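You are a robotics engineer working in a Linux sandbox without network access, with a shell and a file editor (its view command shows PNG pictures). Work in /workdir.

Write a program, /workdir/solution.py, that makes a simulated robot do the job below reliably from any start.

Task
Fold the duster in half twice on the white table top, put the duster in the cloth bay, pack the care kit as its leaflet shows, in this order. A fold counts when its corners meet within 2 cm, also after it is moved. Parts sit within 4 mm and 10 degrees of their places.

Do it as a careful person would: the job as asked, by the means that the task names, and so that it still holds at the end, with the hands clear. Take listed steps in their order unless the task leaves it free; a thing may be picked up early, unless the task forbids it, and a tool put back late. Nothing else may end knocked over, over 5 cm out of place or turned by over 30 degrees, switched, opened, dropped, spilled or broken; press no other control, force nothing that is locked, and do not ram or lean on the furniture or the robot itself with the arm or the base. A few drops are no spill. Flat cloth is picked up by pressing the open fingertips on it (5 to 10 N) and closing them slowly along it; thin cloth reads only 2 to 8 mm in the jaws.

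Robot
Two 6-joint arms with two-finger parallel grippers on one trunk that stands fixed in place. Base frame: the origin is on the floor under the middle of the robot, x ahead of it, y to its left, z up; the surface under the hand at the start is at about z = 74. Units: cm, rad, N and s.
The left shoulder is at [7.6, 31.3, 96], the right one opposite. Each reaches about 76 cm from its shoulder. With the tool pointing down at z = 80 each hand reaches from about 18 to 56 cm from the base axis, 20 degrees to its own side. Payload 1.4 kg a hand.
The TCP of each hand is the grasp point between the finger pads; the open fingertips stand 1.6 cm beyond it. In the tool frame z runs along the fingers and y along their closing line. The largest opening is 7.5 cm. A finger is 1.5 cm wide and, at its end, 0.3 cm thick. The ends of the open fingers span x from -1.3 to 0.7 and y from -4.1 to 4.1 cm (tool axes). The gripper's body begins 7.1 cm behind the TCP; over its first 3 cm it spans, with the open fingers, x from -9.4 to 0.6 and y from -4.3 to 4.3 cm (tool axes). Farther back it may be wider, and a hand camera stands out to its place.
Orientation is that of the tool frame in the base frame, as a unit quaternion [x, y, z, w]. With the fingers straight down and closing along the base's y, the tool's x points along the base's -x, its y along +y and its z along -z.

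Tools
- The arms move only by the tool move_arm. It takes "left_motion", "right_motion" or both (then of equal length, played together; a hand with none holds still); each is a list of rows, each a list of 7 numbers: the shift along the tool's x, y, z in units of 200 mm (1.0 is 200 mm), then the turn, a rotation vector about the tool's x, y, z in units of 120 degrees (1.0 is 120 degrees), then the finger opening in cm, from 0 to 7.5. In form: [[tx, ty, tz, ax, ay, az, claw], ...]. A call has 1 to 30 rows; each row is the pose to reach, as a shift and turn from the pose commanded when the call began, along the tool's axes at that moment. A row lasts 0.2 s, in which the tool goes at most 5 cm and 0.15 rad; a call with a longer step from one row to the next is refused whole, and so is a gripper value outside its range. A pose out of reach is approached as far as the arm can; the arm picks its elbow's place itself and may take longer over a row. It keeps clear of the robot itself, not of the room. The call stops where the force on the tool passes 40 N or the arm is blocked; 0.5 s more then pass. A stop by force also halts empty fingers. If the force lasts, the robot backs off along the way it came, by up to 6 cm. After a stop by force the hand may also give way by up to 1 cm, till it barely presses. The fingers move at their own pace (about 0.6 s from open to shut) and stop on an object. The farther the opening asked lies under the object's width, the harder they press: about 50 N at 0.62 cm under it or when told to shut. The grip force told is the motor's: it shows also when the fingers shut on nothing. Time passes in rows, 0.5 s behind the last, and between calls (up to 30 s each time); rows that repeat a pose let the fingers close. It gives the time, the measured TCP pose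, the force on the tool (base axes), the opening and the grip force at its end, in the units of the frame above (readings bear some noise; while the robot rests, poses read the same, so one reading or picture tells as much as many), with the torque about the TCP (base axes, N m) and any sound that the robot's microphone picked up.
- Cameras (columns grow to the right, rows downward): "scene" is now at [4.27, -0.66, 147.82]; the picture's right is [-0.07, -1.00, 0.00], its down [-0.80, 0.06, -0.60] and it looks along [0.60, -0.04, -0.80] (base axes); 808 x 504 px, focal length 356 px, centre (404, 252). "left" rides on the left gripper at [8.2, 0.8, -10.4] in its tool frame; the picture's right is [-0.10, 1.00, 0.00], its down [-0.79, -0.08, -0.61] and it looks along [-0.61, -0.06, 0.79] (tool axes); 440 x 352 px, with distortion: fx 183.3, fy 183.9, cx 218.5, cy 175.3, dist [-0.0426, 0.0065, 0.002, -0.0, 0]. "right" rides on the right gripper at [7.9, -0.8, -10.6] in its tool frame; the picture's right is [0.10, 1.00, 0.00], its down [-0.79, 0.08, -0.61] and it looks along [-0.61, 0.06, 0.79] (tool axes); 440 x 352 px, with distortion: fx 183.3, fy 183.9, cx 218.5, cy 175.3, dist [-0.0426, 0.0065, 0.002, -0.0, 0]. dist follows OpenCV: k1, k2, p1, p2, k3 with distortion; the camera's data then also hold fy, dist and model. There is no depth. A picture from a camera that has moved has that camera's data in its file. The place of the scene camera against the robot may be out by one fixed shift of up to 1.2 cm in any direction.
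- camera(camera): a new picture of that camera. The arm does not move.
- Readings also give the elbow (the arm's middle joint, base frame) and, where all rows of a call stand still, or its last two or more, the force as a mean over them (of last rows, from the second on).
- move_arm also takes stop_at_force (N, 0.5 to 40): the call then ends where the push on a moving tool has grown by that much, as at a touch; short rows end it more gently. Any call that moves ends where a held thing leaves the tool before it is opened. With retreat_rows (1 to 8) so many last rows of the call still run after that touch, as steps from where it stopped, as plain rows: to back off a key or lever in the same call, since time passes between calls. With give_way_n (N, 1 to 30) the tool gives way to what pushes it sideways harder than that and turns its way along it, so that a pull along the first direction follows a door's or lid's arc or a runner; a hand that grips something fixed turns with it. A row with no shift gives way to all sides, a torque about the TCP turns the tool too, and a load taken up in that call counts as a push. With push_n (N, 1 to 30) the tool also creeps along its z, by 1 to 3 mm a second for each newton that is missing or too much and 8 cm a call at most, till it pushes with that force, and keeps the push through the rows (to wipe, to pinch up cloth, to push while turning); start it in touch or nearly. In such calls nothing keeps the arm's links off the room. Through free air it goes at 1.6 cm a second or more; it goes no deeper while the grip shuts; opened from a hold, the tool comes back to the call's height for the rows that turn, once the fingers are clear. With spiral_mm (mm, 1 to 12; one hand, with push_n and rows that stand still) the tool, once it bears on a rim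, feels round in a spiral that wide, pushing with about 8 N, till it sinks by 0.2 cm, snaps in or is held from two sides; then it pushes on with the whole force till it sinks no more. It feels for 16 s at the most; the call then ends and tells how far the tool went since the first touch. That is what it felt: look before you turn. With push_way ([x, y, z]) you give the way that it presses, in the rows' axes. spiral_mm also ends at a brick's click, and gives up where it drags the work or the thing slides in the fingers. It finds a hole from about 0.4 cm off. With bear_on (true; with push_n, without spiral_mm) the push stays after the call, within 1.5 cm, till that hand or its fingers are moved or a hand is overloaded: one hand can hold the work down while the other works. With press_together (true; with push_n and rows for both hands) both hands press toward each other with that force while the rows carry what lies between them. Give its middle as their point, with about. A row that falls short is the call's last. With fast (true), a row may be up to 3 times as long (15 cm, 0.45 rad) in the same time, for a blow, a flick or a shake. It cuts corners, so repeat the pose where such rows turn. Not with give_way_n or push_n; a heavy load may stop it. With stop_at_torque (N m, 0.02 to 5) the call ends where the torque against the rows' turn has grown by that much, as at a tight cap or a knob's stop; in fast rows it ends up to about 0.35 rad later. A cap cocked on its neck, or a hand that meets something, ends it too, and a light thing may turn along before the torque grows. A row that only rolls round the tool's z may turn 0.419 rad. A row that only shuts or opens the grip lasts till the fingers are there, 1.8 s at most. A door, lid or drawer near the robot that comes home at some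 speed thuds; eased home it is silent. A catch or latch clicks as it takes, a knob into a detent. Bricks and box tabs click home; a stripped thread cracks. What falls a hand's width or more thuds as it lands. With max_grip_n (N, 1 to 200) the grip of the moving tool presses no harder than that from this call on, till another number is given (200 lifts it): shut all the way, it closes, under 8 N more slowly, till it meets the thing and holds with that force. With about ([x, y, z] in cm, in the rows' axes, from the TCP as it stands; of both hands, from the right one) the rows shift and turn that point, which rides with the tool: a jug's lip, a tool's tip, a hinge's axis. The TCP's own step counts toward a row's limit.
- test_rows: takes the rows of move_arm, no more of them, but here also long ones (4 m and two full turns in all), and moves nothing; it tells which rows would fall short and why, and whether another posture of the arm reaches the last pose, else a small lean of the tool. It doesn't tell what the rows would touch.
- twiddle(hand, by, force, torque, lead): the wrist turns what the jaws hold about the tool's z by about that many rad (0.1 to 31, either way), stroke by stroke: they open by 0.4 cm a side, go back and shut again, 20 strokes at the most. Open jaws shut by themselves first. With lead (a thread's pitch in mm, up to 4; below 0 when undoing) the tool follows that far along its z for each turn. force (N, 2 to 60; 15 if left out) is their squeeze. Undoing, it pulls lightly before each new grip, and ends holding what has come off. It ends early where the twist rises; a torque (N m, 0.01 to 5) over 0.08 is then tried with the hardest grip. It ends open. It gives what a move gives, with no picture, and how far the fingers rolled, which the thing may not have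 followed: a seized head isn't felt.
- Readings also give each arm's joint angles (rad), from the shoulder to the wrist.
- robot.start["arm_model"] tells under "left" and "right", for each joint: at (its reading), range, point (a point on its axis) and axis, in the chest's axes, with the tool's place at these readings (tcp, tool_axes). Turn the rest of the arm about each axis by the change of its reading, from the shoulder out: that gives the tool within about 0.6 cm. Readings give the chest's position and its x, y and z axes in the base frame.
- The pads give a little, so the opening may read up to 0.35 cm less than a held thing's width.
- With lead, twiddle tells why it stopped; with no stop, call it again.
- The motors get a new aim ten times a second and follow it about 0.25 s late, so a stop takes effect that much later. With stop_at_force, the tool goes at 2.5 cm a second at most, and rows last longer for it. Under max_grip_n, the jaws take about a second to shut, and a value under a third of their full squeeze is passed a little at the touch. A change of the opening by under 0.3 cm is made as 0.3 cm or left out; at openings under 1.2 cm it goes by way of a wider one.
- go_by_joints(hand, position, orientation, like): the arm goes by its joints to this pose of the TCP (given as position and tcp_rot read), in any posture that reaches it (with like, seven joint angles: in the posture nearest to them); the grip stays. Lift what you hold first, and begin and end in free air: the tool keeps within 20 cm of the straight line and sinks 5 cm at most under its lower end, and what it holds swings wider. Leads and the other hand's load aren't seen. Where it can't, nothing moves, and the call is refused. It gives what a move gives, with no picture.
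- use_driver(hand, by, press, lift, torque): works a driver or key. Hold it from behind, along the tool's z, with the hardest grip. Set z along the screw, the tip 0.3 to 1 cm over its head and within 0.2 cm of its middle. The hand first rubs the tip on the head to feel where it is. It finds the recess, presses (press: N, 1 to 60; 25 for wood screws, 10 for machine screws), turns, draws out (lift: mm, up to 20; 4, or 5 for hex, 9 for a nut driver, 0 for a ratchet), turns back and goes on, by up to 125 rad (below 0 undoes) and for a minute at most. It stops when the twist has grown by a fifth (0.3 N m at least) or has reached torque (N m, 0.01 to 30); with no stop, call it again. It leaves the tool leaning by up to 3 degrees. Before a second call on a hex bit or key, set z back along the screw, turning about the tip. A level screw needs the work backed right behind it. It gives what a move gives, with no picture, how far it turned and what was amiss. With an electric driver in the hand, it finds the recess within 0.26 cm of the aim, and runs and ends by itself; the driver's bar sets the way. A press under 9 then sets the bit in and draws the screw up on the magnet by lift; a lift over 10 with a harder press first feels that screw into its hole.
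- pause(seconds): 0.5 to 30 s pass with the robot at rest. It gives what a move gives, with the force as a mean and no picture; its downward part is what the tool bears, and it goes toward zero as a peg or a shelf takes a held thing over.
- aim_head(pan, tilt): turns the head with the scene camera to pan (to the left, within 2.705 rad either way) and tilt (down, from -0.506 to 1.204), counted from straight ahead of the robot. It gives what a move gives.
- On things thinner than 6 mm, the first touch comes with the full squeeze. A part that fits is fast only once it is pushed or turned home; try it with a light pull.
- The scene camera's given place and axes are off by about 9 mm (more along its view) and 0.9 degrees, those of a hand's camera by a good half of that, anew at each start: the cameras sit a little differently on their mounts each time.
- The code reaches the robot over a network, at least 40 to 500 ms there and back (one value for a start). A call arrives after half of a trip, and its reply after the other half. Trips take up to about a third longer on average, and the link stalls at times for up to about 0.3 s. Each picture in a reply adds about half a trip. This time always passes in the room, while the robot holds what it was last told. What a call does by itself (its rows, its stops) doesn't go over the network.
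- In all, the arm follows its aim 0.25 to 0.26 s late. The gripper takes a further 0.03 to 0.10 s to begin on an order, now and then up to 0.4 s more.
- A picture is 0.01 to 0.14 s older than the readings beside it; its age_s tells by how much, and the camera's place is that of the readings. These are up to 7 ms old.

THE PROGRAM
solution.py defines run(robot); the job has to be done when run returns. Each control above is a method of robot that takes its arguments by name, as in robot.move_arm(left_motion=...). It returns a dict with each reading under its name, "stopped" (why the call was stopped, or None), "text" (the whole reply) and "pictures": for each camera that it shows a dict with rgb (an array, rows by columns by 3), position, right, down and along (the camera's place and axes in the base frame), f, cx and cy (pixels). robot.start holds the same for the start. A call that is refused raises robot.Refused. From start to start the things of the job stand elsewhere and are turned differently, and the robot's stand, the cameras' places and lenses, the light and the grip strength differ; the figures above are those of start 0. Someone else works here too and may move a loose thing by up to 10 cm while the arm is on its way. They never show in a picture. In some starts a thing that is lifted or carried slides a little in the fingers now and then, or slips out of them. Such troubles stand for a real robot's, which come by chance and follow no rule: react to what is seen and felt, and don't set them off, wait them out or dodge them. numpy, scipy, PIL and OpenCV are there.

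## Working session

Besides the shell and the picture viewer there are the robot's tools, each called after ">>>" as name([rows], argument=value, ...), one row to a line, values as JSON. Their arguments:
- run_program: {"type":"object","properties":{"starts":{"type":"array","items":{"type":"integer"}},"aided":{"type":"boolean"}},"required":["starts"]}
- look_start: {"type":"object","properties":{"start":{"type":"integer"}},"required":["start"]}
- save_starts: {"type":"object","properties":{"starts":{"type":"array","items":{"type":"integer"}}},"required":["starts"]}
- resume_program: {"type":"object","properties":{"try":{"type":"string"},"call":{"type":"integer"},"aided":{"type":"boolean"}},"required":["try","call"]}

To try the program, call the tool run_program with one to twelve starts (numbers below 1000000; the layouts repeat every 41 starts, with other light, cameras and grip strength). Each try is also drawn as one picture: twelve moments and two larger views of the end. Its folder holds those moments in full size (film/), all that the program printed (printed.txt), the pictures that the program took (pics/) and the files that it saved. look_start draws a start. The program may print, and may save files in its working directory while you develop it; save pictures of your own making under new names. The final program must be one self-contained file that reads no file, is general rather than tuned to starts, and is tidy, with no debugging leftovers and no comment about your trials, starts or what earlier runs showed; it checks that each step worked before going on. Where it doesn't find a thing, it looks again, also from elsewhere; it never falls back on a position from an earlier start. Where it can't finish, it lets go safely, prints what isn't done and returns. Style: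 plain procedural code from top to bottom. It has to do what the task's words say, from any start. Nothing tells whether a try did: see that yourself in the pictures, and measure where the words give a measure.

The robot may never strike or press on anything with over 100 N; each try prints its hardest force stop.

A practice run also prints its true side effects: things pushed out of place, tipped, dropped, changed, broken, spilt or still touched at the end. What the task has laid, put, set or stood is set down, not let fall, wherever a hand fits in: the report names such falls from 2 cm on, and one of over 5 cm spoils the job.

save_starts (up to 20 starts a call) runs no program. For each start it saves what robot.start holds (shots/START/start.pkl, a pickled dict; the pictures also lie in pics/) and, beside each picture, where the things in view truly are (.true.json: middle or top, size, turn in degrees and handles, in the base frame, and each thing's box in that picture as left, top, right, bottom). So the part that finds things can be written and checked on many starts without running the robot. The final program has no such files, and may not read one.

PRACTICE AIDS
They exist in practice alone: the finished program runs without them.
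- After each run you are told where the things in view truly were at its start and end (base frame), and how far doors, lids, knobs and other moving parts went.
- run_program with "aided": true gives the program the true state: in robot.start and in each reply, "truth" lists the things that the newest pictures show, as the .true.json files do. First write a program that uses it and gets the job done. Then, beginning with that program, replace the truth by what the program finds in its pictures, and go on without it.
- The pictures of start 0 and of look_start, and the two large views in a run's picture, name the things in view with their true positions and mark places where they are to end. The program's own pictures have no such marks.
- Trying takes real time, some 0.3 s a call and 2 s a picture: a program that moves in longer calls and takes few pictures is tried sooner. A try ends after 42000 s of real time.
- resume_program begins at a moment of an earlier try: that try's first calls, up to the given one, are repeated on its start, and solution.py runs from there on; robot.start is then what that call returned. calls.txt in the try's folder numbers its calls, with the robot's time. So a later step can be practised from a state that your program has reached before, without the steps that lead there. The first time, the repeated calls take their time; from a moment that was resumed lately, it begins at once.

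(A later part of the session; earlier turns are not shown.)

```bash
cd /workdir/dev && wc -l a_core.py b_cal.py c_see.py d_parts.py e_cloth.py f_run.py l2.py && cat e_cloth.py | head -420
```

```text
   406 a_core.py
   155 b_cal.py
   304 c_see.py
   680 d_parts.py
   980 e_cloth.py
   111 f_run.py
    25 l2.py
  2661 total


# ---------------------------------------------------------------- seeing the duster

CLOTH = 28.8
CLOTH_Z = TABLE_Z + 0.15
SPACING = 0.25


def cloth_mask(view, pale=False):
    """Which pixels show the orange duster. Seen at a flat angle it is pale; against the caddy's card it must not be."""
    view = leaving_out(view, [placed(PARTS[name]["edges"][0], pose) for name, pose in S["parts"].items()])
    caddy = np.vstack([placed(CADDY["edges"][0] * [1, 1, up], S["caddy"]) for up in (0, 1)])
    off_caddy = leaving_out(view, [caddy])["free"] > 0
    red, yellow, _ = np.moveaxis(cv2.GaussianBlur(view["tones"], (0, 0), 0.6), -1, 0)
    core = (red > 0.26) & (red < 0.72) & (yellow > np.where(off_caddy, 0.3 if pale else 0.52, 0.6))
    core = cv2.dilate(cv2.morphologyEx(np.uint8(core), cv2.MORPH_OPEN, np.ones((2, 2))), np.ones((5, 5)))
    return core * (red + yellow > np.where(off_caddy, 0.45 if pale else 0.55, 0.9)) * view["free"]


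def cloth_outline(view, middle, reach, z=CLOTH_Z):
    """The duster's outline on the level z within reach of middle, anticlockwise in even steps; or None."""
    steps = np.arange(-reach, reach, 0.125)
    places = np.stack(np.broadcast_arrays(middle[0] + steps, middle[1] + steps[:, None], z), -1)
    on_table = (np.abs(places[..., :2] - S["table"]) < TABLE_HALF + 2).all(-1)
    covered = sample(np.float32(cloth_mask(view)), project(view, places), 0) * on_table
    contours = cv2.findContours(np.uint8(cv2.GaussianBlur(covered, (0, 0), 1.0) > 0.45), cv2.RETR_EXTERNAL,
                                cv2.CHAIN_APPROX_NONE)[0]
    largest = max(contours, key=cv2.contourArea, default=None)
    if largest is None or cv2.contourArea(largest) < 12 * 64:
        return None
    points = places[largest[:, 0, 1], largest[:, 0, 0], :2]
    points = points if cv2.contourArea(largest, oriented=True) > 0 else points[::-1]
    points = sum(np.roll(points, shift, 0) for shift in (-1, 0, 1)) / 3
    way = np.append(0, np.cumsum(np.linalg.norm(np.diff(points, axis=0), axis=1)))
    return np.stack([np.interp(np.arange(0, way[-1], SPACING), way, column) for column in points.T], 1)


def area_of(outline):
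    return cv2.contourArea(np.float32(outline))


def see_cloth(tag=""):
    """The duster's outline from the head; if it does not show there, from the hands that are free."""
    view = look("scene")
    outline = cloth_outline(view, S["zone"] + [14, 0], 45)
    top(tag, view, outline)  # DEV
    for hand in SIDE:
        if outline is None and not any(map(has_cloth, SIDE)):
            views = overviews(at(S["zone"] + [8, 20 * SIDE[hand]], TABLE_Z), hand)
            outlines = [cloth_outline(view, S["zone"] + [14, 0], 45) for view in views]
            outline = max((one for one in outlines if one is not None), key=area_of, default=None)
    if outline is None:
        raise Failed("the duster is not to be found")
    return outline


def line_of(points):
    """The line through these points: a point on it, its direction, and their mean distance from it."""
    _, sizes, axes = np.linalg.svd(points - points.mean(0), full_matrices=False)
    return points.mean(0), axes[0] * np.sign(axes[0] @ (points[-1] - points[0])), sizes[1] / math.sqrt(len(points))


def leg_of(outline, corner, way, first, last):
    """The outline between two distances from a corner, anticlockwise (way 1) or clockwise."""
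    return outline[(corner["index"] + int(way) * np.arange(round(first / SPACING), round(last / SPACING))) % len(outline)]


def corner_at(outline, index, first, last):
    """The corner at this point of the outline, judged by its legs between two distances from there: its tip, the way
    into the cloth, and a flaw below 1 if it is square. Legs that begin farther off pass over a dog-ear."""
    corner = {"index": index, "tip": outline[index], "legs": last}
    (a, along_a, rough_a), (b, along_b, rough_b) = (line_of(leg_of(outline, corner, way, first, last)) for way in (1, -1))
    angle = wrap(angle_of(along_b) - angle_of(along_a))
    corner["inward"] = heading(angle_of(along_a) + angle % (2 * math.pi) / 2)
    if not 0.6 < angle < 2.5:
        return dict(corner, flaw=9.0)
    crossing = a + along_a * np.linalg.solve(np.column_stack([along_a, -along_b]), b - a)[0]
    blunt = max(0.0, norm(crossing - corner["tip"]) - first + 0.55)
    flaw = norm([(angle - math.pi / 2) / 0.5, max(rough_a, rough_b) / 0.25, blunt / 0.9, 0.6 * (first > 1)])
    tip = corner["tip"] + (crossing - corner["tip"]) * (flaw < 1) * (1.0 if first > 1 else 0.5)
    return dict(corner, tip=tip, flaw=flaw, ear=math.sqrt(2) * np.linalg.norm(outline - tip, axis=1).min())


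def corners_of(outline):
    """The corners at all points where the outline sticks out."""
    ahead, behind = np.roll(outline, -8, 0) - outline, outline - np.roll(outline, 8, 0)
    bend = np.arctan2(behind[:, 0] * ahead[:, 1] - behind[:, 1] * ahead[:, 0], (ahead * behind).sum(1))
    sharpest = np.max([np.roll(bend, shift) for shift in range(-7, 8)], 0)
    legs = [(0.75, 4.75), (2.75, 7.0)] + [(5.5, 11.0)] * (openness(outline) > 0.76)
    return [min((corner_at(outline, i, *leg) for leg in legs), key=lambda corner: corner["flaw"])
            for i in np.nonzero((bend == sharpest) & (bend > 0.6))[0]]


def corner_in(view, corner, reach, z=CLOTH_Z):
    """Fits a right angle to the duster in a close picture, within reach of this corner. Gives it, or None."""
    legs = corner.get("legs", 4.75)
    steps = np.arange(-reach - legs - 1.5, reach + legs + 1.5, 0.1)
    pixels = project(view, np.stack(np.broadcast_arrays(corner["tip"][0] + steps, corner["tip"][1] + steps[:, None], z), -1))
    free = sample(view["free"], pixels, 0)
    inside = cv2.GaussianBlur((2 * sample(np.float32(cloth_mask(view, True)), pixels, 0) - 1) * free, (0, 0), 2.0)
    shifts, best = grid((-reach, -reach), (reach, reach), 0.1), (0.55, None)
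    lengths, depths = np.repeat(np.linspace(0.18, 0.95, 13) * legs, 6), np.tile(np.linspace(-0.75, 0.75, 6), 13)
    for turn in np.linspace(-8, 8, 13) / legs ** 2:
        a, b = (heading(angle_of(corner["inward"]) + turn + side * math.pi / 4) for side in (1, -1))
        probes = np.vstack([np.outer(lengths, a) + np.outer(depths, b), np.outer(lengths, b) + np.outer(depths, a)])
        scores = (sample(inside, (shifts[:, None] + probes - steps[0]) / 0.1) * np.tile(np.sign(depths), 2)).mean(1)
        scores -= 0.02 * np.linalg.norm(shifts, axis=1) + 0.05 * abs(turn)
        if scores.max() > best[0]:
            shift = shifts[scores.argmax()]
            blunt = sample(inside, (shift + np.array([[1.1, 1.1], [1.7, 0.5], [0.5, 1.7]]) @ [a, b] - steps[0]) / 0.1).mean() < 0
            best = (scores.max(), dict(corner, tip=corner["tip"] + shift, inward=unit(a + b), blunt=blunt, fit=scores.max()))
    found = best[1] or corner  # DEV
    keep(view, view["name"] + "_corner", [at(found["tip"] + 3 * k * heading(angle_of(found["inward"]) + s * math.pi / 4), z) for k in (0, 1) for s in (1, -1)])  # DEV
    print("corner", view["name"], "%.2f" % best[0], corner["tip"], found["tip"] - corner["tip"], "%.2f" % wrap(angle_of(found["inward"]) - angle_of(corner["inward"])), near_corner(found["tip"]), "BLUNT" * int(found.get("blunt", 0)))  # DEV
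    return best[1]


def rectangle_of(outline):
    """The rectangle round an outline: its middle, its long side's heading (ahead or to the right), length and width."""
    middle, sizes, angle = cv2.minAreaRect(np.float32(outline))
    angle = wrap(math.radians(angle + 90 * (sizes[1] > sizes[0])) + math.pi / 4, math.pi) - math.pi / 4
    return np.array(middle), angle, max(sizes), min(sizes)


def openness(outline):
    return area_of(outline) / CLOTH ** 2


# ---------------------------------------------------------------- holding the duster

# A scoop has one fingertip on the table this far outside an edge, and the other on the cloth this far inside it.
OUTSIDE, DEEP = 1.2, 4.0
# The hands scoop an edge this far in from its corners, and pinch a corner this far from its tip.
INSET, OFF_TIP = 1.5, 2.7
# Held by a hem, the duster hangs this long. One layer reads less than TWO_LAYERS between the fingers.
HANGS, TWO_LAYERS = 25.8, 0.26
# Laying an end down, the fingers trail by this angle and stop this far short of its place.
TRAIL, HELD = 0.65, 2.3
# The hands keep an edge taut by drawing this much apart.
TAUT = 0.6


class LostHold(Exception):
    """The duster is not in the fingers as it should be."""


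def has_cloth(hand):
    return S["grip"][hand] < 0.5 and gap(hand) > max(0.07, S["grip"][hand] + 0.03)


def tip_of(hand):
    return placed(TIP, S["pose"][hand])


def between_hands():
    return (tip_of("left") - tip_of("right"))[:2]


def holding(hand, spot, height, R, towards=None):
    """The pose with the fingertips at this height over spot, leaning outwards as far as the reach needs."""
    tip = at(spot, S["felt table"][hand] + height)
    axis = at(left_of(heading(bearing(hand, spot)) if towards is None else towards), 0)
    for lean in np.arange(0, 1.2, 0.025):
        leant = rot(-lean * axis) @ R
        if margin(hand, tip - leant @ TIP, leant, slice(1, 4)) > 0.1:
            break
    return tip - leant @ TIP, leant


def pitch_for(span):
    """How far two hands that face each other lean apart, with their fingertips this far from each other."""
    return max(0.22, 1.12 - 0.045 * span)


def facing(end, ahead, span, stations):
    """The ways of both hands, facing each other across a line that runs ahead to end, through stations: how far
    short of that end, how high, and how much the fingers trail."""
    along = left_of(ahead)
    return {hand: [holding(hand, end + side * span / 2 * along - short * ahead, height,
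                           rot(at(along * sum(trail), 0)) @ tool(angle_of(-side * along), pitch_for(span)), ahead)
                   for short, height, *trail in stations] for hand, side in SIDE.items()}


def abreast(stations, span):
    """The same over the zone, through stations (how far from its near end, how high)."""
    return facing(S["zone"], heading(0), span, [(-x, height) for x, height in stations])


def in_caddy_frame(spots):
    return (spots - S["caddy"][0][:2]) @ S["caddy"][1][:2, :2]


def level_at(spot):
    """How high over the table the duster rests at this spot."""
    x, y = in_caddy_frame(spot)
    if abs(x) > CADDY_HALF[0] or abs(y) > CADDY_HALF[1]:
        return 0.0
    return FLOOR_Z if x > BAY_X - BAY_HALF else FOAM_Z


def cloth_obstacles():
    """What a hand has to keep off when it reaches for the duster, which may lie on the caddy or in its bay."""
    things = obstacles(("duster", "caddy", "bay"))
    pieces = [(-11, 0, 6.35, 11, FOAM_Z - 0.6)] + [(BAY_X + 10.8 * x, 10.8 * y, 0.5 + 10.5 * abs(y), 0.5 + 10.5 * abs(x), RIM_Z)
                                                   for x, y in ((1, 0), (-1, 0), (0, 1), (0, -1))]
    for k, (x, y, half_x, half_y, height) in enumerate(pieces):
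        things[k] = (chain(S["caddy"], (np.array([x, y, 0]), np.eye(3))), np.array([half_x, half_y, height]), False)
    return things


def pinching(hand, spot, yaws, pitch):
    """The first pose with both fingertips on spot, closing across one of yaws and clear of everything; or None."""
    things = cloth_obstacles()
    for yaw in yaws:
        for lean in sorted(pitch + np.arange(-0.7, 0.6, 0.1), key=lambda lean: abs(lean - pitch - 0.01)):
            R = tool(yaw, lean)
            pose = (at(spot, TABLE_Z + level_at(spot) + 0.7 * abs(math.sin(lean))) - R @ TIP, R)
            if -0.55 < lean < 0.75 and min(margin(hand, *raised(pose, up)) for up in (0, 5)) > 0.08 and \
                    clearance(placed(hand_points(5.5), raised(pose, 0.3)), things) > 0.6 and has_room(hand, pose):
                return pose
    return None


def hold_at(hand, spot, yaws, pitch, opening=DEEP + OUTSIDE, corner=None, still=(0, 0)):
    """A plan for a pinch, or None if the hand cannot get there. The hand's camera will aim it by the corner. The
    finger on the side that still points to keeps its place while they close."""
    pose = pinching(hand, spot, yaws, pitch)
    return pose and {"pose": pose, "spot": spot, "yaws": np.array(yaws), "pitch": pitch, "opening": opening,
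                     "corner": corner, "still": np.array(still)}


def corner_hold(hand, corner, way, pitch, inset, depth, outside=OUTSIDE):
    """The plan for pinching the edge that leaves a corner anticlockwise (way 1) or clockwise: inset along that edge,
    with one fingertip at this depth inside it and the other one outside."""
    along, inward = (heading(angle_of(corner["inward"]) + side * way * math.pi / 4) for side in (-1, 1))
    return hold_at(hand, corner["tip"] + along * inset + inward * (depth - outside) / 2,
                   angle_of(along) + np.array([0, 0.25, -0.25]), pitch, depth + outside, corner, inward * (outside > 0))


def fit_together(holds):
    """Whether both hands can take their holds, and the poses a little higher, without meeting each other."""
    if not all(holds.values()):
        return False
    poses = {hand: holds[hand]["pose"] for hand in SIDE}
    clouds = [placed(hand_points(5.5), pose) for pose in poses.values()]
    nearer = 0.5 * unit(poses["right"][0] - poses["left"][0]) - [0, 1.2, 0]
    places = {hand: [poses[hand][0] + nearer * side * inward + UP * up
                     for inward, up in ((-6, 14), (1, 14), (1, 9), (1, 5), (1, 0.5))] for hand, side in SIDE.items()}
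    ways = {hand: [(p, reachable_pose(hand, p, wrist_angles(hand, *poses[hand]))) for p in places[hand]] for hand in SIDE}
    return cKDTree(clouds[0]).query(clouds[1])[0].min() > 2.5 and accepted(ways)


def approach(goals):
    """Takes the empty hands over everything to these poses; one after the other if they meet on the way."""
    ways = {hand: way_over(hand, goal) for hand, goal in goals.items()}
    if not travel({hand: way[:1] * (max(map(len, ways.values())) - len(way)) + way for hand, way in ways.items()}):
        withdraw([hand for hand in SIDE if not has_cloth(hand)])
        if not all(go_over(hand, goal) for hand, goal in sorted(goals.items(), key=lambda pair: -pair[1][0][0])):
            raise LostHold


def press(frames, force, **options):
    """Runs the rows with the fingertips pressed on what lies under them."""
    down = np.mean([R.T @ -UP for _, R, _ in frames[0].values()], 0)
    return play(frames, push_n=force, push_way=[float(v) for v in unit(down)], **options)


def give_of(hand, pose):
    """How far a pressed arm gives: outwards, and along its fingers."""
    return 0.018 * (pose[0] - BASE[hand])[:2] + 1.3 * pose[1][:2, 2]


def bear_evenly(poses, force):
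    """Presses the open fingertips down at these poses and rolls the hands till both tips bear alike."""
    shifts = {hand: -give_of(hand, pose) for hand, pose in poses.items()}
    turns = {hand: at(0.025 * left_of(heading(bearing(hand, p))), 0) for hand, (p, R) in poses.items()}
    gains, levers = {hand: 0.02 for hand in poses}, {hand: 0.0 for hand in poses}
    for rows in (7, 3, 3, 3, 3, 3):
        press([{hand: (S["aim"][hand][0] + at(shifts[hand] * share, -0.04 * (k + 1)),
                       rot(turns[hand] * share) @ S["aim"][hand][1], S["grip"][hand]) for hand in poses}
               for k, share in enumerate(np.linspace(0, 1, rows) if rows > 3 else np.ones(rows))], force)
        bearing_well = []
        for hand, pose in poses.items():
            axis = unit(np.cross(pose[1][:, 1], UP))
            twist, load = axis @ S["last"][hand + "_wrist_torque"], S["last"][hand + "_ft_force"][2]
            lever = np.clip(100 * twist / max(load, 3.0) / (S["grip"][hand] / 2), -1, 1)
            gains[hand] *= 0.55 if lever * levers[hand] < -0.1 else 1.0
            shifts[hand], turns[hand] = 0.5 * (placed(TIP, pose) - tip_of(hand))[:2], gains[hand] * lever * axis
            levers[hand] = lever
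            bearing_well.append(abs(lever) < 0.45 and load > 0.7 * force)
            print("   bear", hand, "%.2f" % lever, load, -2 * shifts[hand])  # DEV
        if all(bearing_well):
            break
    for hand, pose in poses.items():
        S["felt table"][hand] = TABLE_Z + np.clip((tip_of(hand) - placed(TIP, pose))[2] - 0.1, -0.7, 0.7)


def pinch(holds, force):
    """Pinches up the cloth as planned and lifts it a little."""
    poses, openings = ({hand: hold[key] for hand, hold in holds.items()} for key in ("pose", "opening"))
    if not play(rows_through([{hand: (*raised(pose, up), openings[hand]) for hand, pose in poses.items()}
                              for up in (3.0, 1.2, 0.8)], 3.0)):
        raise LostHold
    behind = {hand: np.clip(S["aim"][hand][0] - S["pose"][hand][0], -0.8, 0.8) for hand in poses}
    play([{hand: (p + behind[hand] * [1, 1, 0.5] + UP * 0.5, R, openings[hand]) for hand, (p, R) in poses.items()}] * 2)
    bear_evenly(poses, force)
    down = {hand: tip_of(hand) - placed(TIP, pose) for hand, pose in poses.items()}  # DEV
    for _ in range(3):
        openings = {hand: min(openings[hand], gap(hand)) * (gap(hand) > 0.5) for hand in poses}
        shares = [*np.linspace(0, 1, round(max(openings.values()) / 0.4) + 1), 1]
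        if press([{hand: (S["aim"][hand][0] + at(holds[hand]["still"] * 0.5 * share * opening, -0.04 * (k + 1)),
                          S["aim"][hand][1], float(opening * (1 - share))) for hand, opening in openings.items()}
                  for k, share in enumerate(shares)], force):
            break
    S["grip"].update({hand: 0.0 for hand in poses})
    got = {hand: tip_of(hand) - placed(TIP, pose) for hand, pose in poses.items()}  # DEV
    play(rows_through([{hand: (*raised(S["aim"][hand], 4.0), 0.0) for hand in poses}] * 2, 2.0))
    resync(*poses)
    if max(map(gap, poses)) > 0.5:
        set_grip(poses, [0.0] * 4)
    picture(list(poses)[0])  # DEV
    for hand in poses: print("   pinch", hand, placed(TIP, poses[hand])[:2], "open %.1f" % holds[hand]["opening"], "down", down[hand], "got", got[hand], "gap", gap(hand), near_corner3(tip_of(hand)))  # DEV


def aimed(hand, hold, layers, reach=2.5):
    """The same plan after a look with the hand's camera; None if the duster is no longer there, or its corner is
    not found where several layers are to be taken."""
    view, corner, spot = look(hand), hold["corner"], hold["spot"]
    z = CLOTH_Z + 0.1 * (layers - 1) + level_at(spot)
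    seen = corner and corner_in(view, corner, reach, z)
    if seen is None:
        pixels = project(view, np.column_stack([grid(spot - 3.5, spot + 3.5, 0.5), np.full(225, z)]))
        covered = sample(np.float32(cloth_mask(view, True)), pixels, 0).sum()
        return hold if covered >= 0.15 * sample(view["free"], pixels, 0).sum() and layers == 1 else None
    turn = wrap(angle_of(seen["inward"]) - angle_of(corner["inward"]))
    R = rot([0, 0, turn])[:2, :2]
    return hold_at(hand, seen["tip"] + R @ (spot - corner["tip"]), hold["yaws"] + turn, hold["pitch"], hold["opening"],
                   seen, R @ hold["still"]) or (hold if layers == 1 else None)


def hovering(hold):
    """The pose over a hold from which the hand's camera also sees its corner."""
    p, R = hold["pose"]
    to_corner = hold["corner"]["tip"] - hold["spot"] if hold["corner"] else np.zeros(2)
    return p + at(unit(to_corner) * max(0.3 * norm(to_corner), norm(to_corner) - 2.5), 5.0), R


def take_up(holds, force=6, layers=1):
    """The hands go to their holds and pinch up the duster; one that gets nothing tries again, reaching farther in.
    Gives the holds taken."""
    S["grip"].update({hand: hold["opening"] for hand, hold in holds.items()})
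    approach({hand: hovering(hold) for hand, hold in holds.items()})
    hands = list(holds)
    for _ in range(3):
        holds = dict(holds, **{hand: aimed(hand, holds[hand], layers) for hand in hands})
        if not all(holds.values()):
            break
        pinch({hand: holds[hand] for hand in hands}, force)
        hands = [hand for hand in holds if not has_cloth(hand)]
        if not hands:
            return holds
        for hand in hands:
            hold, (more, steady) = holds[hand], (0.8, 0.5) if layers == 1 else (0.5, 1.0)
            holds[hand] = dict(hold, opening=min(OPEN, hold["opening"] + more), spot=hold["spot"] + more / 2 * hold["still"],
                               still=steady * hold["still"])
        play([{hand: (*hovering(holds[hand]), holds[hand]["opening"]) for hand in hands}] * 3)
    raise LostHold


def carry_cloth(ways, step=3.0):
    """Takes the hands that hold the duster along their ways. After a stop they go on if they still hold it."""
    frames = rows_through(frames_along(ways, step))
    for _ in range(4):
        if play(frames) or not all(map(has_cloth, ways)):
            break
        nearest = np.argmin([sum(norm(frame[hand][0] - S["pose"][hand][0]) for hand in ways) for frame in frames])
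        frames = frames[min(nearest + 2, len(frames) - 1):]
    if not all(has_cloth(hand) and norm(way[-1][0] - S["pose"][hand][0]) < 8 for hand, way in ways.items()):
        raise LostHold


def let_go(*hands, wide=3.0):
    """Opens the fingers close over the table and lifts them off the cloth."""
    play([{hand: (*raised(S["aim"][hand], 0.05 * k), wide * min(k, 5) / 5) for hand in hands} for k in range(1, 7)])
    travel({hand: [raised(S["aim"][hand], 7.0)] for hand in hands}, step=2.5)


def withdraw(hands=tuple(SIDE)):
    """Takes the hands up and apart, then out of the head's view."""
    ways = {}
    for hand in hands:
        p, R = S["aim"][hand]
        if abs(p[1]) < 40:
            away = p + [max(0.0, 28 - p[0]), 8 * SIDE[hand], 7 * (p[2] < 92)]
            ways[hand] = [(away, wrist_pose(hand, away, wrist_angles(hand, p, R)))]
    if ways:
        travel(ways)
    park(*hands)


def trailing_way(hand):
    """A way that lifts the duster off the table and draws it across the zone, so that its farthest corner trails."""
    side, here = SIDE[hand], tip_of(hand)[:2]
    first, last = S["zone"] + [7, -16 * side], S["zone"] + [12, 18 * side]
    way = [(here, 8 + 2 * level_at(here)), (0.6 * here + 0.4 * (S["zone"] + [12, 0]), 28), (first + [2, 6 * side], 39), (first, 39),
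           (0.9 * first + 0.1 * last, 34), (0.1 * first + 0.9 * last, 4), (last, 2)]
    return [holding(hand, spot, height, tool(-0.7 * side, 0.3)) for spot, height in way]


def lay_aside():
    """After a mishap: lays down in the zone what a hand still holds, and takes the hands away."""
    resync(*SIDE)
    holders = [hand for hand in SIDE if has_cloth(hand)]
    high = any(tip_of(hand)[2] > TABLE_Z + 8 for hand in holders)
    if len(holders) == 2 and high:
        travel(abreast([(2, 20), (20, 2)], max(11.0, norm(between_hands()) - 1)))
    empty = [hand for hand in SIDE if hand not in holders]
    S["grip"].update({hand: 3.0 for hand in empty})
    withdraw(empty)
```

```bash
cd /workdir/dev && cat a_core.py f_run.py
```

```text
"""Folds the duster twice, puts it in the cloth bay and packs the care kit."""
import math
import re

import cv2
import numpy as np
from scipy.optimize import linear_sum_assignment
from scipy.spatial import cKDTree
from scipy.spatial.transform import Rotation

# Lengths are in cm and angles in rad. Poses are (position, axes) in the base frame, corrected by the calibration.
TABLE_Z = 74.0
OPEN = 7.5
UP = np.array([0.0, 0.0, 1.0])
SIDE = {"left": 1.0, "right": -1.0}
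TIP = np.array([0.0, 0.0, 1.6])
FINGERS_DOWN = np.diag([-1.0, 1.0, -1.0])

# The arms' build: a yaw joint on a column, three pitch joints, a side joint and a roll joint.
# The columns stand on a plate, given by its front left top corner.
BASE = {"left": np.array([6.0, 30.0, 96.0]), "right": np.array([6.0, -30.0, 96.0])}
PLATE = np.array([16.3, 46.0, 86.0])
WRIST_IN_TOOL = np.array([-4.4, 0.0, -16.64])
UPPER, FORE, WRIST_LINK, SHOULDER_OUT, FORE_BEND = 26.4, 25.22, 7.39, 2.0, 0.2404
LOW = np.array([-2.58, -1.53, 0.55, -1.535, -1.535, -2.059])
HIGH = np.array([2.58, 2.05, 3.054, 1.535, 1.535, 2.059])

S = {}


class Failed(Exception):
    """A step could not be done."""


# ---------------------------------------------------------------- geometry

def rot(v):
    return cv2.Rodrigues(np.array(v, float))[0]


def rotvec(m):
    return Rotation.from_matrix(m).as_rotvec()


def norm(v):
    return float(np.linalg.norm(v))


def unit(v):
    v = np.asarray(v, float)
    return v / (np.linalg.norm(v, axis=-1, keepdims=True) + 1e-12)


def wrap(angle, period=2 * math.pi):
    return (angle + period / 2) % period - period / 2


def at(xy, z):
    return np.array([xy[0], xy[1], z], float)


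def heading(angle):
    return np.array([math.cos(angle), math.sin(angle)])


def angle_of(v):
    return math.atan2(v[1], v[0])


def left_of(v):
    return np.array([-v[1], v[0]])


def chain(a, b):
    return a[0] + a[1] @ b[0], a[1] @ b[1]


def inverse(a):
    return -a[1].T @ a[0], a[1].T


def raised(pose, height):
    return pose[0] + UP * height, pose[1]


def turned(pose, angle):
    return pose[0], pose[1] @ rot([0, 0, angle])


def nudged(pose, change):
    return pose[0] + change[:3], rot(change[3:6]) @ pose[1]


def robust_fit(errors, x, spread, scales):
    """Finds the x near zero (within about spread) that makes most of the errors small; scales narrow down."""
    x, spread = np.array(x, float), np.asarray(spread, float)
    for scale in scales:
        error = errors(x)
        slope = np.stack([(errors(x + 1e-5 * step) - error) / 1e-5 for step in np.eye(len(x))], 1)
        change = np.zeros(len(x))
        for _ in range(6):
            weighted = slope.T / (scale ** 2 + (error + slope @ change) ** 2)
            change = -np.linalg.solve(weighted @ slope + np.diag(spread ** -2), weighted @ error + x / spread ** 2)
        x += change
    return x


# ---------------------------------------------------------------- the arms' kinematics

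def tool(yaw=0.0, pitch=0.0, roll=0.0):
    """Fingers down, then leaning towards the heading yaw by pitch; they close across that heading."""
    return rot([0, 0, yaw]) @ rot([0, -pitch, 0]) @ rot([roll, 0, 0]) @ FINGERS_DOWN


def bearing(hand, p):
    return angle_of(np.asarray(p, float)[:2] - BASE[hand][:2])


def wrist_axes(angles):
    return rot([0, angles[0] - math.pi, 0]) @ rot([angles[1], 0, 0]) @ FINGERS_DOWN @ rot([0, 0, angles[2]])


def wrist_angles(hand, p, R):
    local = rot([0, 0, -bearing(hand, p + R @ WRIST_IN_TOOL)]) @ R
    z = local[:, 2]
    link = unit([z[0], 0, z[2]])
    x = np.array([link[2], 0, -link[0]])
    return np.array([math.atan2(link[0], link[2]) % (2 * math.pi), math.asin(np.clip(z[1], -1, 1)),
                     math.atan2(np.cross(x, local[:, 0]) @ z, x @ local[:, 0])])


def wrist_pose(hand, p, angles):
    local = wrist_axes(angles)
    across = -(local @ WRIST_IN_TOOL)[1] / max(norm((p - BASE[hand])[:2]), 1e-6)
    return rot([0, 0, bearing(hand, p) - math.asin(np.clip(across, -1, 1))]) @ local


def joints_for(hand, p, R):
    w = p + R @ WRIST_IN_TOOL - BASE[hand]
    aim, side, roll = wrist_angles(hand, p, R)
    out = norm(w[:2]) - WRIST_LINK * math.sin(aim) - SHOULDER_OUT
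    high = w[2] - WRIST_LINK * math.cos(aim)
    bend = math.acos(np.clip((out ** 2 + high ** 2 - UPPER ** 2 - FORE ** 2) / (2 * UPPER * FORE), -1, 1))
    shoulder = math.atan2(out, high) - math.atan2(FORE * math.sin(bend), UPPER + FORE * math.cos(bend))
    elbow = bend + FORE_BEND
    return np.array([angle_of(w), shoulder, elbow, wrap(aim - shoulder - elbow), side, roll])


def pose_for(hand, q):
    links = ((UPPER, q[1]), (FORE, q[1] + q[2] - FORE_BEND), (WRIST_LINK, q[1] + q[2] + q[3]))
    wrist = [SHOULDER_OUT + sum(size * math.sin(a) for size, a in links), 0,
             sum(size * math.cos(a) for size, a in links)]
    turn = rot([0, 0, q[0]])
    R = turn @ wrist_axes([q[1] + q[2] + q[3], q[4], q[5]])
    return BASE[hand] + turn @ wrist - R @ WRIST_IN_TOOL, R


def true_pose(hand, read):
    """Where the tool really is when the motors read this pose."""
    fix = S["fix"][hand]
    return chain(chain(fix["base"], pose_for(hand, joints_for(hand, *read) + fix["joints"])), fix["tool"])


def motor_joints(hand, p, R):
    fix = S["fix"][hand]
    return joints_for(hand, *chain(chain(inverse(fix["base"]), (p, R)), inverse(fix["tool"]))) - fix["joints"]


def margin(hand, p, R, joints=slice(6)):
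    """How far the nearest joint is from its limit at this pose; below zero it is out of reach."""
    q = motor_joints(hand, p, R)
    return float(np.minimum(q - LOW, HIGH - q)[joints].min())


# ---------------------------------------------------------------- moving

def note(reply):
    S["last"] = reply
    for hand in SIDE:
        S["read"][hand] = (np.array(reply[hand + "_position"], float),
                           Rotation.from_quat(reply[hand + "_tcp_rot"]).as_matrix())
        S["pose"][hand] = true_pose(hand, S["read"][hand])
    return reply


def resync(*hands):
    """Takes the pose that a hand has reached as the one commanded."""
    for hand in hands:
        S["sent"][hand], S["aim"][hand] = S["read"][hand], S["pose"][hand]


def other_hand(hand):
    return "left" if hand == "right" else "right"


def gap(hand):
    return S["last"][hand + "_finger_gap"]


def row_of(step, opening):
    return [float(v) for v in (*step[0] / 20, *rotvec(step[1]) / math.radians(120), opening)]


def play(frames, **options):
    """Runs rows given as {hand: (position, axes, opening)}; tells whether all of them ran in full."""
    frames = rows_through(frames, 14.0 if options.get("fast") else 4.6)
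    for first in range(0, len(frames), 30):
        chunk = frames[first:first + 30]
        motions, sent = {}, {}
        for hand in chunk[0]:
            motions[hand + "_motion"] = []
            for p, R, opening in (frame[hand] for frame in chunk):
                sent[hand] = pose_for(hand, motor_joints(hand, p, R))
                motions[hand + "_motion"].append(row_of(chain(inverse(S["sent"][hand]), sent[hand]), opening))
        reply = note(S["robot"].move_arm(**motions, **options))
        whole = not reply["stopped"] and "hand out of reach" not in reply["text"]
        for hand, (p, R, opening) in chunk[-1].items():
            S["grip"][hand], S["sent"][hand], S["aim"][hand] = opening, sent[hand], (p, R)
            if not whole or "push_n" in options or norm(p - S["pose"][hand][0]) > 6:
                resync(hand)
        if not whole:
            print("   PLAY", reply["stopped"], [l for l in reply["text"].split("\n") if "out of reach" in l])  # DEV
            return False
    return True


def rows_through(frames, step=4.6):
    """Fills in rows between frames so that no hand passes the limits of a row."""
    last = {hand: S["aim"][hand] for hand in frames[0]}
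    rows = []
    for frame in frames:
        turns = {hand: rotvec(last[hand][1].T @ frame[hand][1]) for hand in frame}
        count = max(1, *(math.ceil(max(norm(frame[hand][0] - last[hand][0]) / step, norm(turns[hand]) / 0.135))
                         for hand in frame))
        for share in np.arange(1, count + 1) / count:
            rows.append({hand: (last[hand][0] + (p - last[hand][0]) * share,
                                last[hand][1] @ rot(turns[hand] * share), opening)
                         for hand, (p, _, opening) in frame.items()})
        last = {hand: frame[hand][:2] for hand in frame}
    return rows


def reachable_pose(hand, p, angles):
    """The pose with these wrist angles, the fingers leaning outwards as much as the reach needs."""
    for lean in np.arange(0, 1.5, 0.015):
        R = wrist_pose(hand, p, angles - [lean, 0, 0])
        if margin(hand, p, R, slice(1, 4)) > 0.04:
            return R
    return wrist_pose(hand, p, angles)


def frames_along(ways, step=4.0):
    """Frames that take each hand through its list of (position, axes); the hands pass their way points together."""
    last = {hand: (S["aim"][hand][0], wrist_angles(hand, *S["aim"][hand])) for hand in ways}
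    frames = []
    for goals in zip(*ways.values()):
        goals = {hand: (p, wrist_angles(hand, p, R)) for hand, (p, R) in zip(ways, goals)}
        count = max(1, *(math.ceil(max(norm(p - last[hand][0]) / step, np.abs(a - last[hand][1]).max() / 0.115))
                         for hand, (p, a) in goals.items()))
        for share in np.arange(1, count + 1) / count:
            frame = {}
            for hand, (p, angles) in goals.items():
                p0, angles0 = last[hand]
                between = p0 + (p - p0) * share
                frame[hand] = (between, reachable_pose(hand, between, angles0 + (angles - angles0) * share),
                               S["grip"][hand])
            frames.append(frame)
        last = goals
    return frames


def travel(ways, step=4.0, **options):
    return play(frames_along(ways, step), **options)


def accepted(ways):
    """Asks the robot whether the hands could take their ways, from the second pose on, without meeting the robot itself."""
    motions = {hand + "_motion": [row_of(chain(inverse(S["sent"][hand]), pose_for(hand, motor_joints(hand, *pose))),
                                         S["grip"][hand]) for pose in way] for hand, way in ways.items()}
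    for rows in motions.values():
        for before, row in zip(rows, rows[1:]):
            if math.dist(before[3:6], row[3:6]) > 1.5:
                row[3:6] = (row[3:6] - 3 * unit(row[3:6])).tolist()
    short = " ".join(re.findall(r"fall short: row ([\d, ]+)", S["robot"].test_rows(**motions)["text"]))
    return all(row == "1" for row in re.findall(r"\d+", short))


def has_room(hand, pose, spare=0.7):
    """Whether the hand keeps clear of the robot's own body at this pose, with some room to spare."""
    p, R = pose
    if p[0] > 33 or p[2] > 98 and abs(p[1]) > 50:
        return True
    half_rolled = turned((p + [10, 0, 8], R), -0.6 * wrist_angles(hand, p, R)[2])
    return accepted({hand: [half_rolled, (p + [6, 0, 6], R), (p + [0, 0, 3], R), (p - [spare, 0, 0], R)]})


def with_room(hand, pose):
    """The same pose, moved as far ahead as it takes to clear the robot's own body."""
    return next(moved for moved in ((pose[0] + [ahead, 0, 0], pose[1]) for ahead in range(0, 32, 2))
                if has_room(hand, moved))


def straight(hand, p, R=None, step=3.0, rest=0, **options):
    """Moves in a straight line without changing the lean for the sake of reach."""
    frame = {hand: (np.asarray(p, float), S["aim"][hand][1] if R is None else R, S["grip"][hand])}
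    return play(rows_through([frame], step) + [frame] * rest, **options)


def set_grip(hands, openings, **options):
    return play([{hand: (*S["aim"][hand], opening) for hand in hands} for opening in openings], **options)


def park(*hands):
    """Lifts the hands and takes them to the sides, out of the scene camera's way."""
    ways = {}
    for hand in hands:
        p, R = S["aim"][hand]
        rest = (np.array([22.0, 52.0 * SIDE[hand], 100.0]), tool(0.9 * SIDE[hand], 0.1))
        if norm(p - rest[0]) > 3:
            up = with_room(hand, (at(p, max(p[2], 94.0)), R))
            ways[hand] = [up, (np.array([max(up[0][0], 30.0), up[0][1], up[0][2]]), R) if abs(p[1]) < 44 else up, rest]
    if ways and not travel(ways):
        for hand, way in ways.items():
            if not travel({hand: [(S["aim"][hand][0] + [6, 0, 3], S["aim"][hand][1]), way[-1]]}):
                regain_posture(hand, way[-1])


def regain_posture(hand, pose):
    """Takes an arm that is stuck, as with its elbow bent the wrong way, to this pose by its joints."""
    q = motor_joints(hand, *pose)
    p, R = pose_for(hand, q)
    try:
        note(S["robot"].go_by_joints(hand=hand, position=p.tolist(), like=np.insert(q, 2, 0.0).tolist(),
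                                     orientation=Rotation.from_matrix(R).as_quat().tolist()))
    except S["robot"].Refused as refusal:
        print("The arm cannot be moved by its joints:", refusal)
    resync(hand)


# ---------------------------------------------------------------- cameras

def camera_of(shot):
    axes = np.array([shot["right"], shot["down"], shot["along"]], float).T
    return {"pose": (np.array(shot["position"], float), Rotation.from_matrix(axes).as_matrix()),
            "f": np.array([shot["f"], shot.get("fy", shot["f"])], float),
            "c": np.array([shot["cx"], shot["cy"]], float),
            "dist": np.array(shot.get("dist", np.zeros(5)), float), "rgb": np.asarray(shot["rgb"], np.uint8)}


def raw_picture(name):
    reply = S["robot"].camera(camera=name)
    S["truth"] = {t["name"]: t for t in reply.get("truth", [])}  # DEV
    return dict(camera_of(reply["pictures"][name]), name=name, gap=gap(name) if name in SIDE else None)


def calibrated(cam):
    """The same picture with the camera's true pose; of a hand's camera also with the tool's pose at that moment."""
    fix = S["fix"][cam["name"]]
    if cam["name"] == "scene":
        return dict(cam, pose=nudged(cam["pose"], fix))
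    held_at = true_pose(cam["name"], chain(cam["pose"], inverse(fix["told mount"])))
    return dict(cam, pose=chain(held_at, fix["mount"]), tool=held_at)


def picture(name):
    return calibrated(raw_picture(name))


def distort(xy, k):
    x, y = xy[..., 0], xy[..., 1]
    r2 = np.minimum(x * x + y * y, 3.5)
    radial = 1 + r2 * (k[0] + r2 * (k[1] + r2 * k[4]))
    return np.stack([x * radial + 2 * k[2] * x * y + k[3] * (r2 + 2 * x * x),
                     y * radial + k[2] * (r2 + 2 * y * y) + 2 * k[3] * x * y], -1)


def project(cam, points):
    q = (np.asarray(points, float) - cam["pose"][0]) @ cam["pose"][1]
    return distort(q[..., :2] / np.maximum(q[..., 2:], 0.01), cam["dist"]) * cam["f"] + cam["c"]


def sights(cam, pixels):
    """The unit rays through these pixels in the camera's own axes."""
    seen = (np.asarray(pixels, float) - cam["c"]) / cam["f"]
    xy = seen.copy()
    for _ in range(8):
        xy += seen - distort(xy, cam["dist"])
    return unit(np.concatenate([xy, np.ones_like(xy[..., :1])], -1))


def on_plane(cam, pixels, z):
    p, R = cam["pose"]
    rays = sights(cam, pixels) @ R.T
    return p + rays * ((z - p[2]) / np.minimum(rays[..., 2], -1e-3))[..., None]


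def sample(image, pixels, outside=None):
    """The image's values at these pixels; beyond its border outside, or else the border's."""
    pixels = np.clip(pixels, -1e4, 1e4).astype(np.float32)
    flat = pixels.reshape(-1, 2)
    padded = np.zeros((-(-len(flat) // 256) * 256, 2), np.float32)
    padded[:len(flat)] = flat
    border = cv2.BORDER_REPLICATE if outside is None else cv2.BORDER_CONSTANT
    values = cv2.remap(image, padded.reshape(-1, 256, 2), None, cv2.INTER_LINEAR, borderMode=border,
                       borderValue=[outside or 0] * 4)
    return values.reshape(-1, *image.shape[2:])[:len(flat)].reshape(pixels.shape[:-1] + image.shape[2:])


# ---------------------------------------------------------------- the job

CLOTH_STEPS = 90


def start_again(outline):
    """Forgets the folds that have gone wrong, and notes a place where the duster has a free corner."""
    middle, angle, length, width = rectangle_of(outline)
    print("REJECTED", S["folds"], dists())  # DEV
    if S["folds"] == 1:
        S["trailing"] = middle + left_of(heading(angle)) * width / 2 - heading(angle) * length / 2
    else:
        S["trailing"] = open_corner(outline)["tip"]
    was_strip = S["folds"] == 1 and abs(angle) > 1.1 and length > 27 and width < 18
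    S.update(folds=0, chance=0.0)
    if was_strip:
        unfold(outline)


def work_on_duster(outline, losses):
    """Makes the next step with the duster as it lies. Tells whether it lies folded in the bay."""
    folds, (middle, angle, _, _) = S["folds"] * (losses < 4 and not S["askew"]), rectangle_of(outline)
    if folds == 3 and is_in_bay(outline) and is_square(outline) and layers_meet({"right": open_corner(outline)}, 2.0):
        return True
    if folds == 2 and is_square(outline) and is_beside_bay(outline):
        stow(outline)
    elif folds == 2 and is_square(outline) and layers_meet({"left": open_corner(outline)}, 2.1):
        slide_to_bay(outline)
    elif folds == 1 and is_strip(outline):
        (turn_strip if abs(angle) > 0.2 or middle[0] < 47 else second_fold)(outline)
    elif S["folds"]:
        start_again(outline)
    else:
        S["chance"] = min(S["chance"] + 0.5, 5.0)
        spread_more(outline, S["chance"] + 4 * losses)
    return False


def fold_and_stow():
    """Works on the duster, looking at it before each step, till it lies folded in the bay."""
    S.update({"dice": np.random.default_rng(0), "folds": 0, "askew": False, "chance": 0.0, "last step": "", "trailing": S["zone"]})
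    losses = 0
    for _ in range(CLOTH_STEPS):
        try:
            withdraw()
            outline = see_cloth("loop")
            note_duster(outline)
            each_round(outline)  # DEV
            if work_on_duster(outline, losses):
                S["duster"] = None
                return
            losses = 0
        except LostHold:
            lost()  # DEV
            lay_aside()
            losses += 1
    raise Failed("the duster does not lie folded in the cloth bay")


def get_ready():
    """Finds everything and makes room for the work."""
    survey_things(calibrate())
    S["caddy's first y"] = S["caddy"][0][1]
    choose_zone()
    park(*SIDE)
    note_duster(see_cloth())
    bring_pockets_in_reach()
    park(*SIDE)


def put_caddy_back():
    slide_caddy_sideways(S["caddy's first y"])


def free_hands():
    """After a step that could not be finished: lowers what a hand still holds till it rests, lets go and withdraws."""
    note(S["robot"].pause(seconds=0.5))
    resync(*SIDE)
    for hand in SIDE:
        if gap(hand) > S["grip"][hand] + 0.07 and S["last"][hand + "_gripper_force"] > 8:
            straight(hand, at(S["aim"][hand][0], TABLE_Z + 3), step=0.5, stop_at_force=6)
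            set_grip([hand], [min(gap(hand) + 2, OPEN)] * 4)
            straight(hand, *raised(S["aim"][hand], 8.0))
    park(*SIDE)


def attempt(what, step, *arguments):
    """Makes a step of the job. If it fails, frees the hands and says so. Tells whether it is done."""
    try:
        step(*arguments)
        return True
    except (Failed, S["robot"].Refused) as reason:
        print(f"Not done: {what} ({reason}).")
        free_hands()
        return False


def run(robot):
    begin(robot)
    if not attempt("the whole job", get_ready):
        return
    attempt("making room for the duster", clear_zone)
    attempt("folding the duster and putting it in the cloth bay", fold_and_stow)
    for name in 2 * list(PARTS):
        if name not in S["packed"]:
            attempt(f"packing the part '{name}'", pack, name)
    attempt("putting the caddy back", put_caddy_back)
    park(*SIDE)
    print("In the cloth bay:", "the folded duster." if S["duster"] is None else "nothing.", "Packed:", ", ".join(S["packed"]))
```

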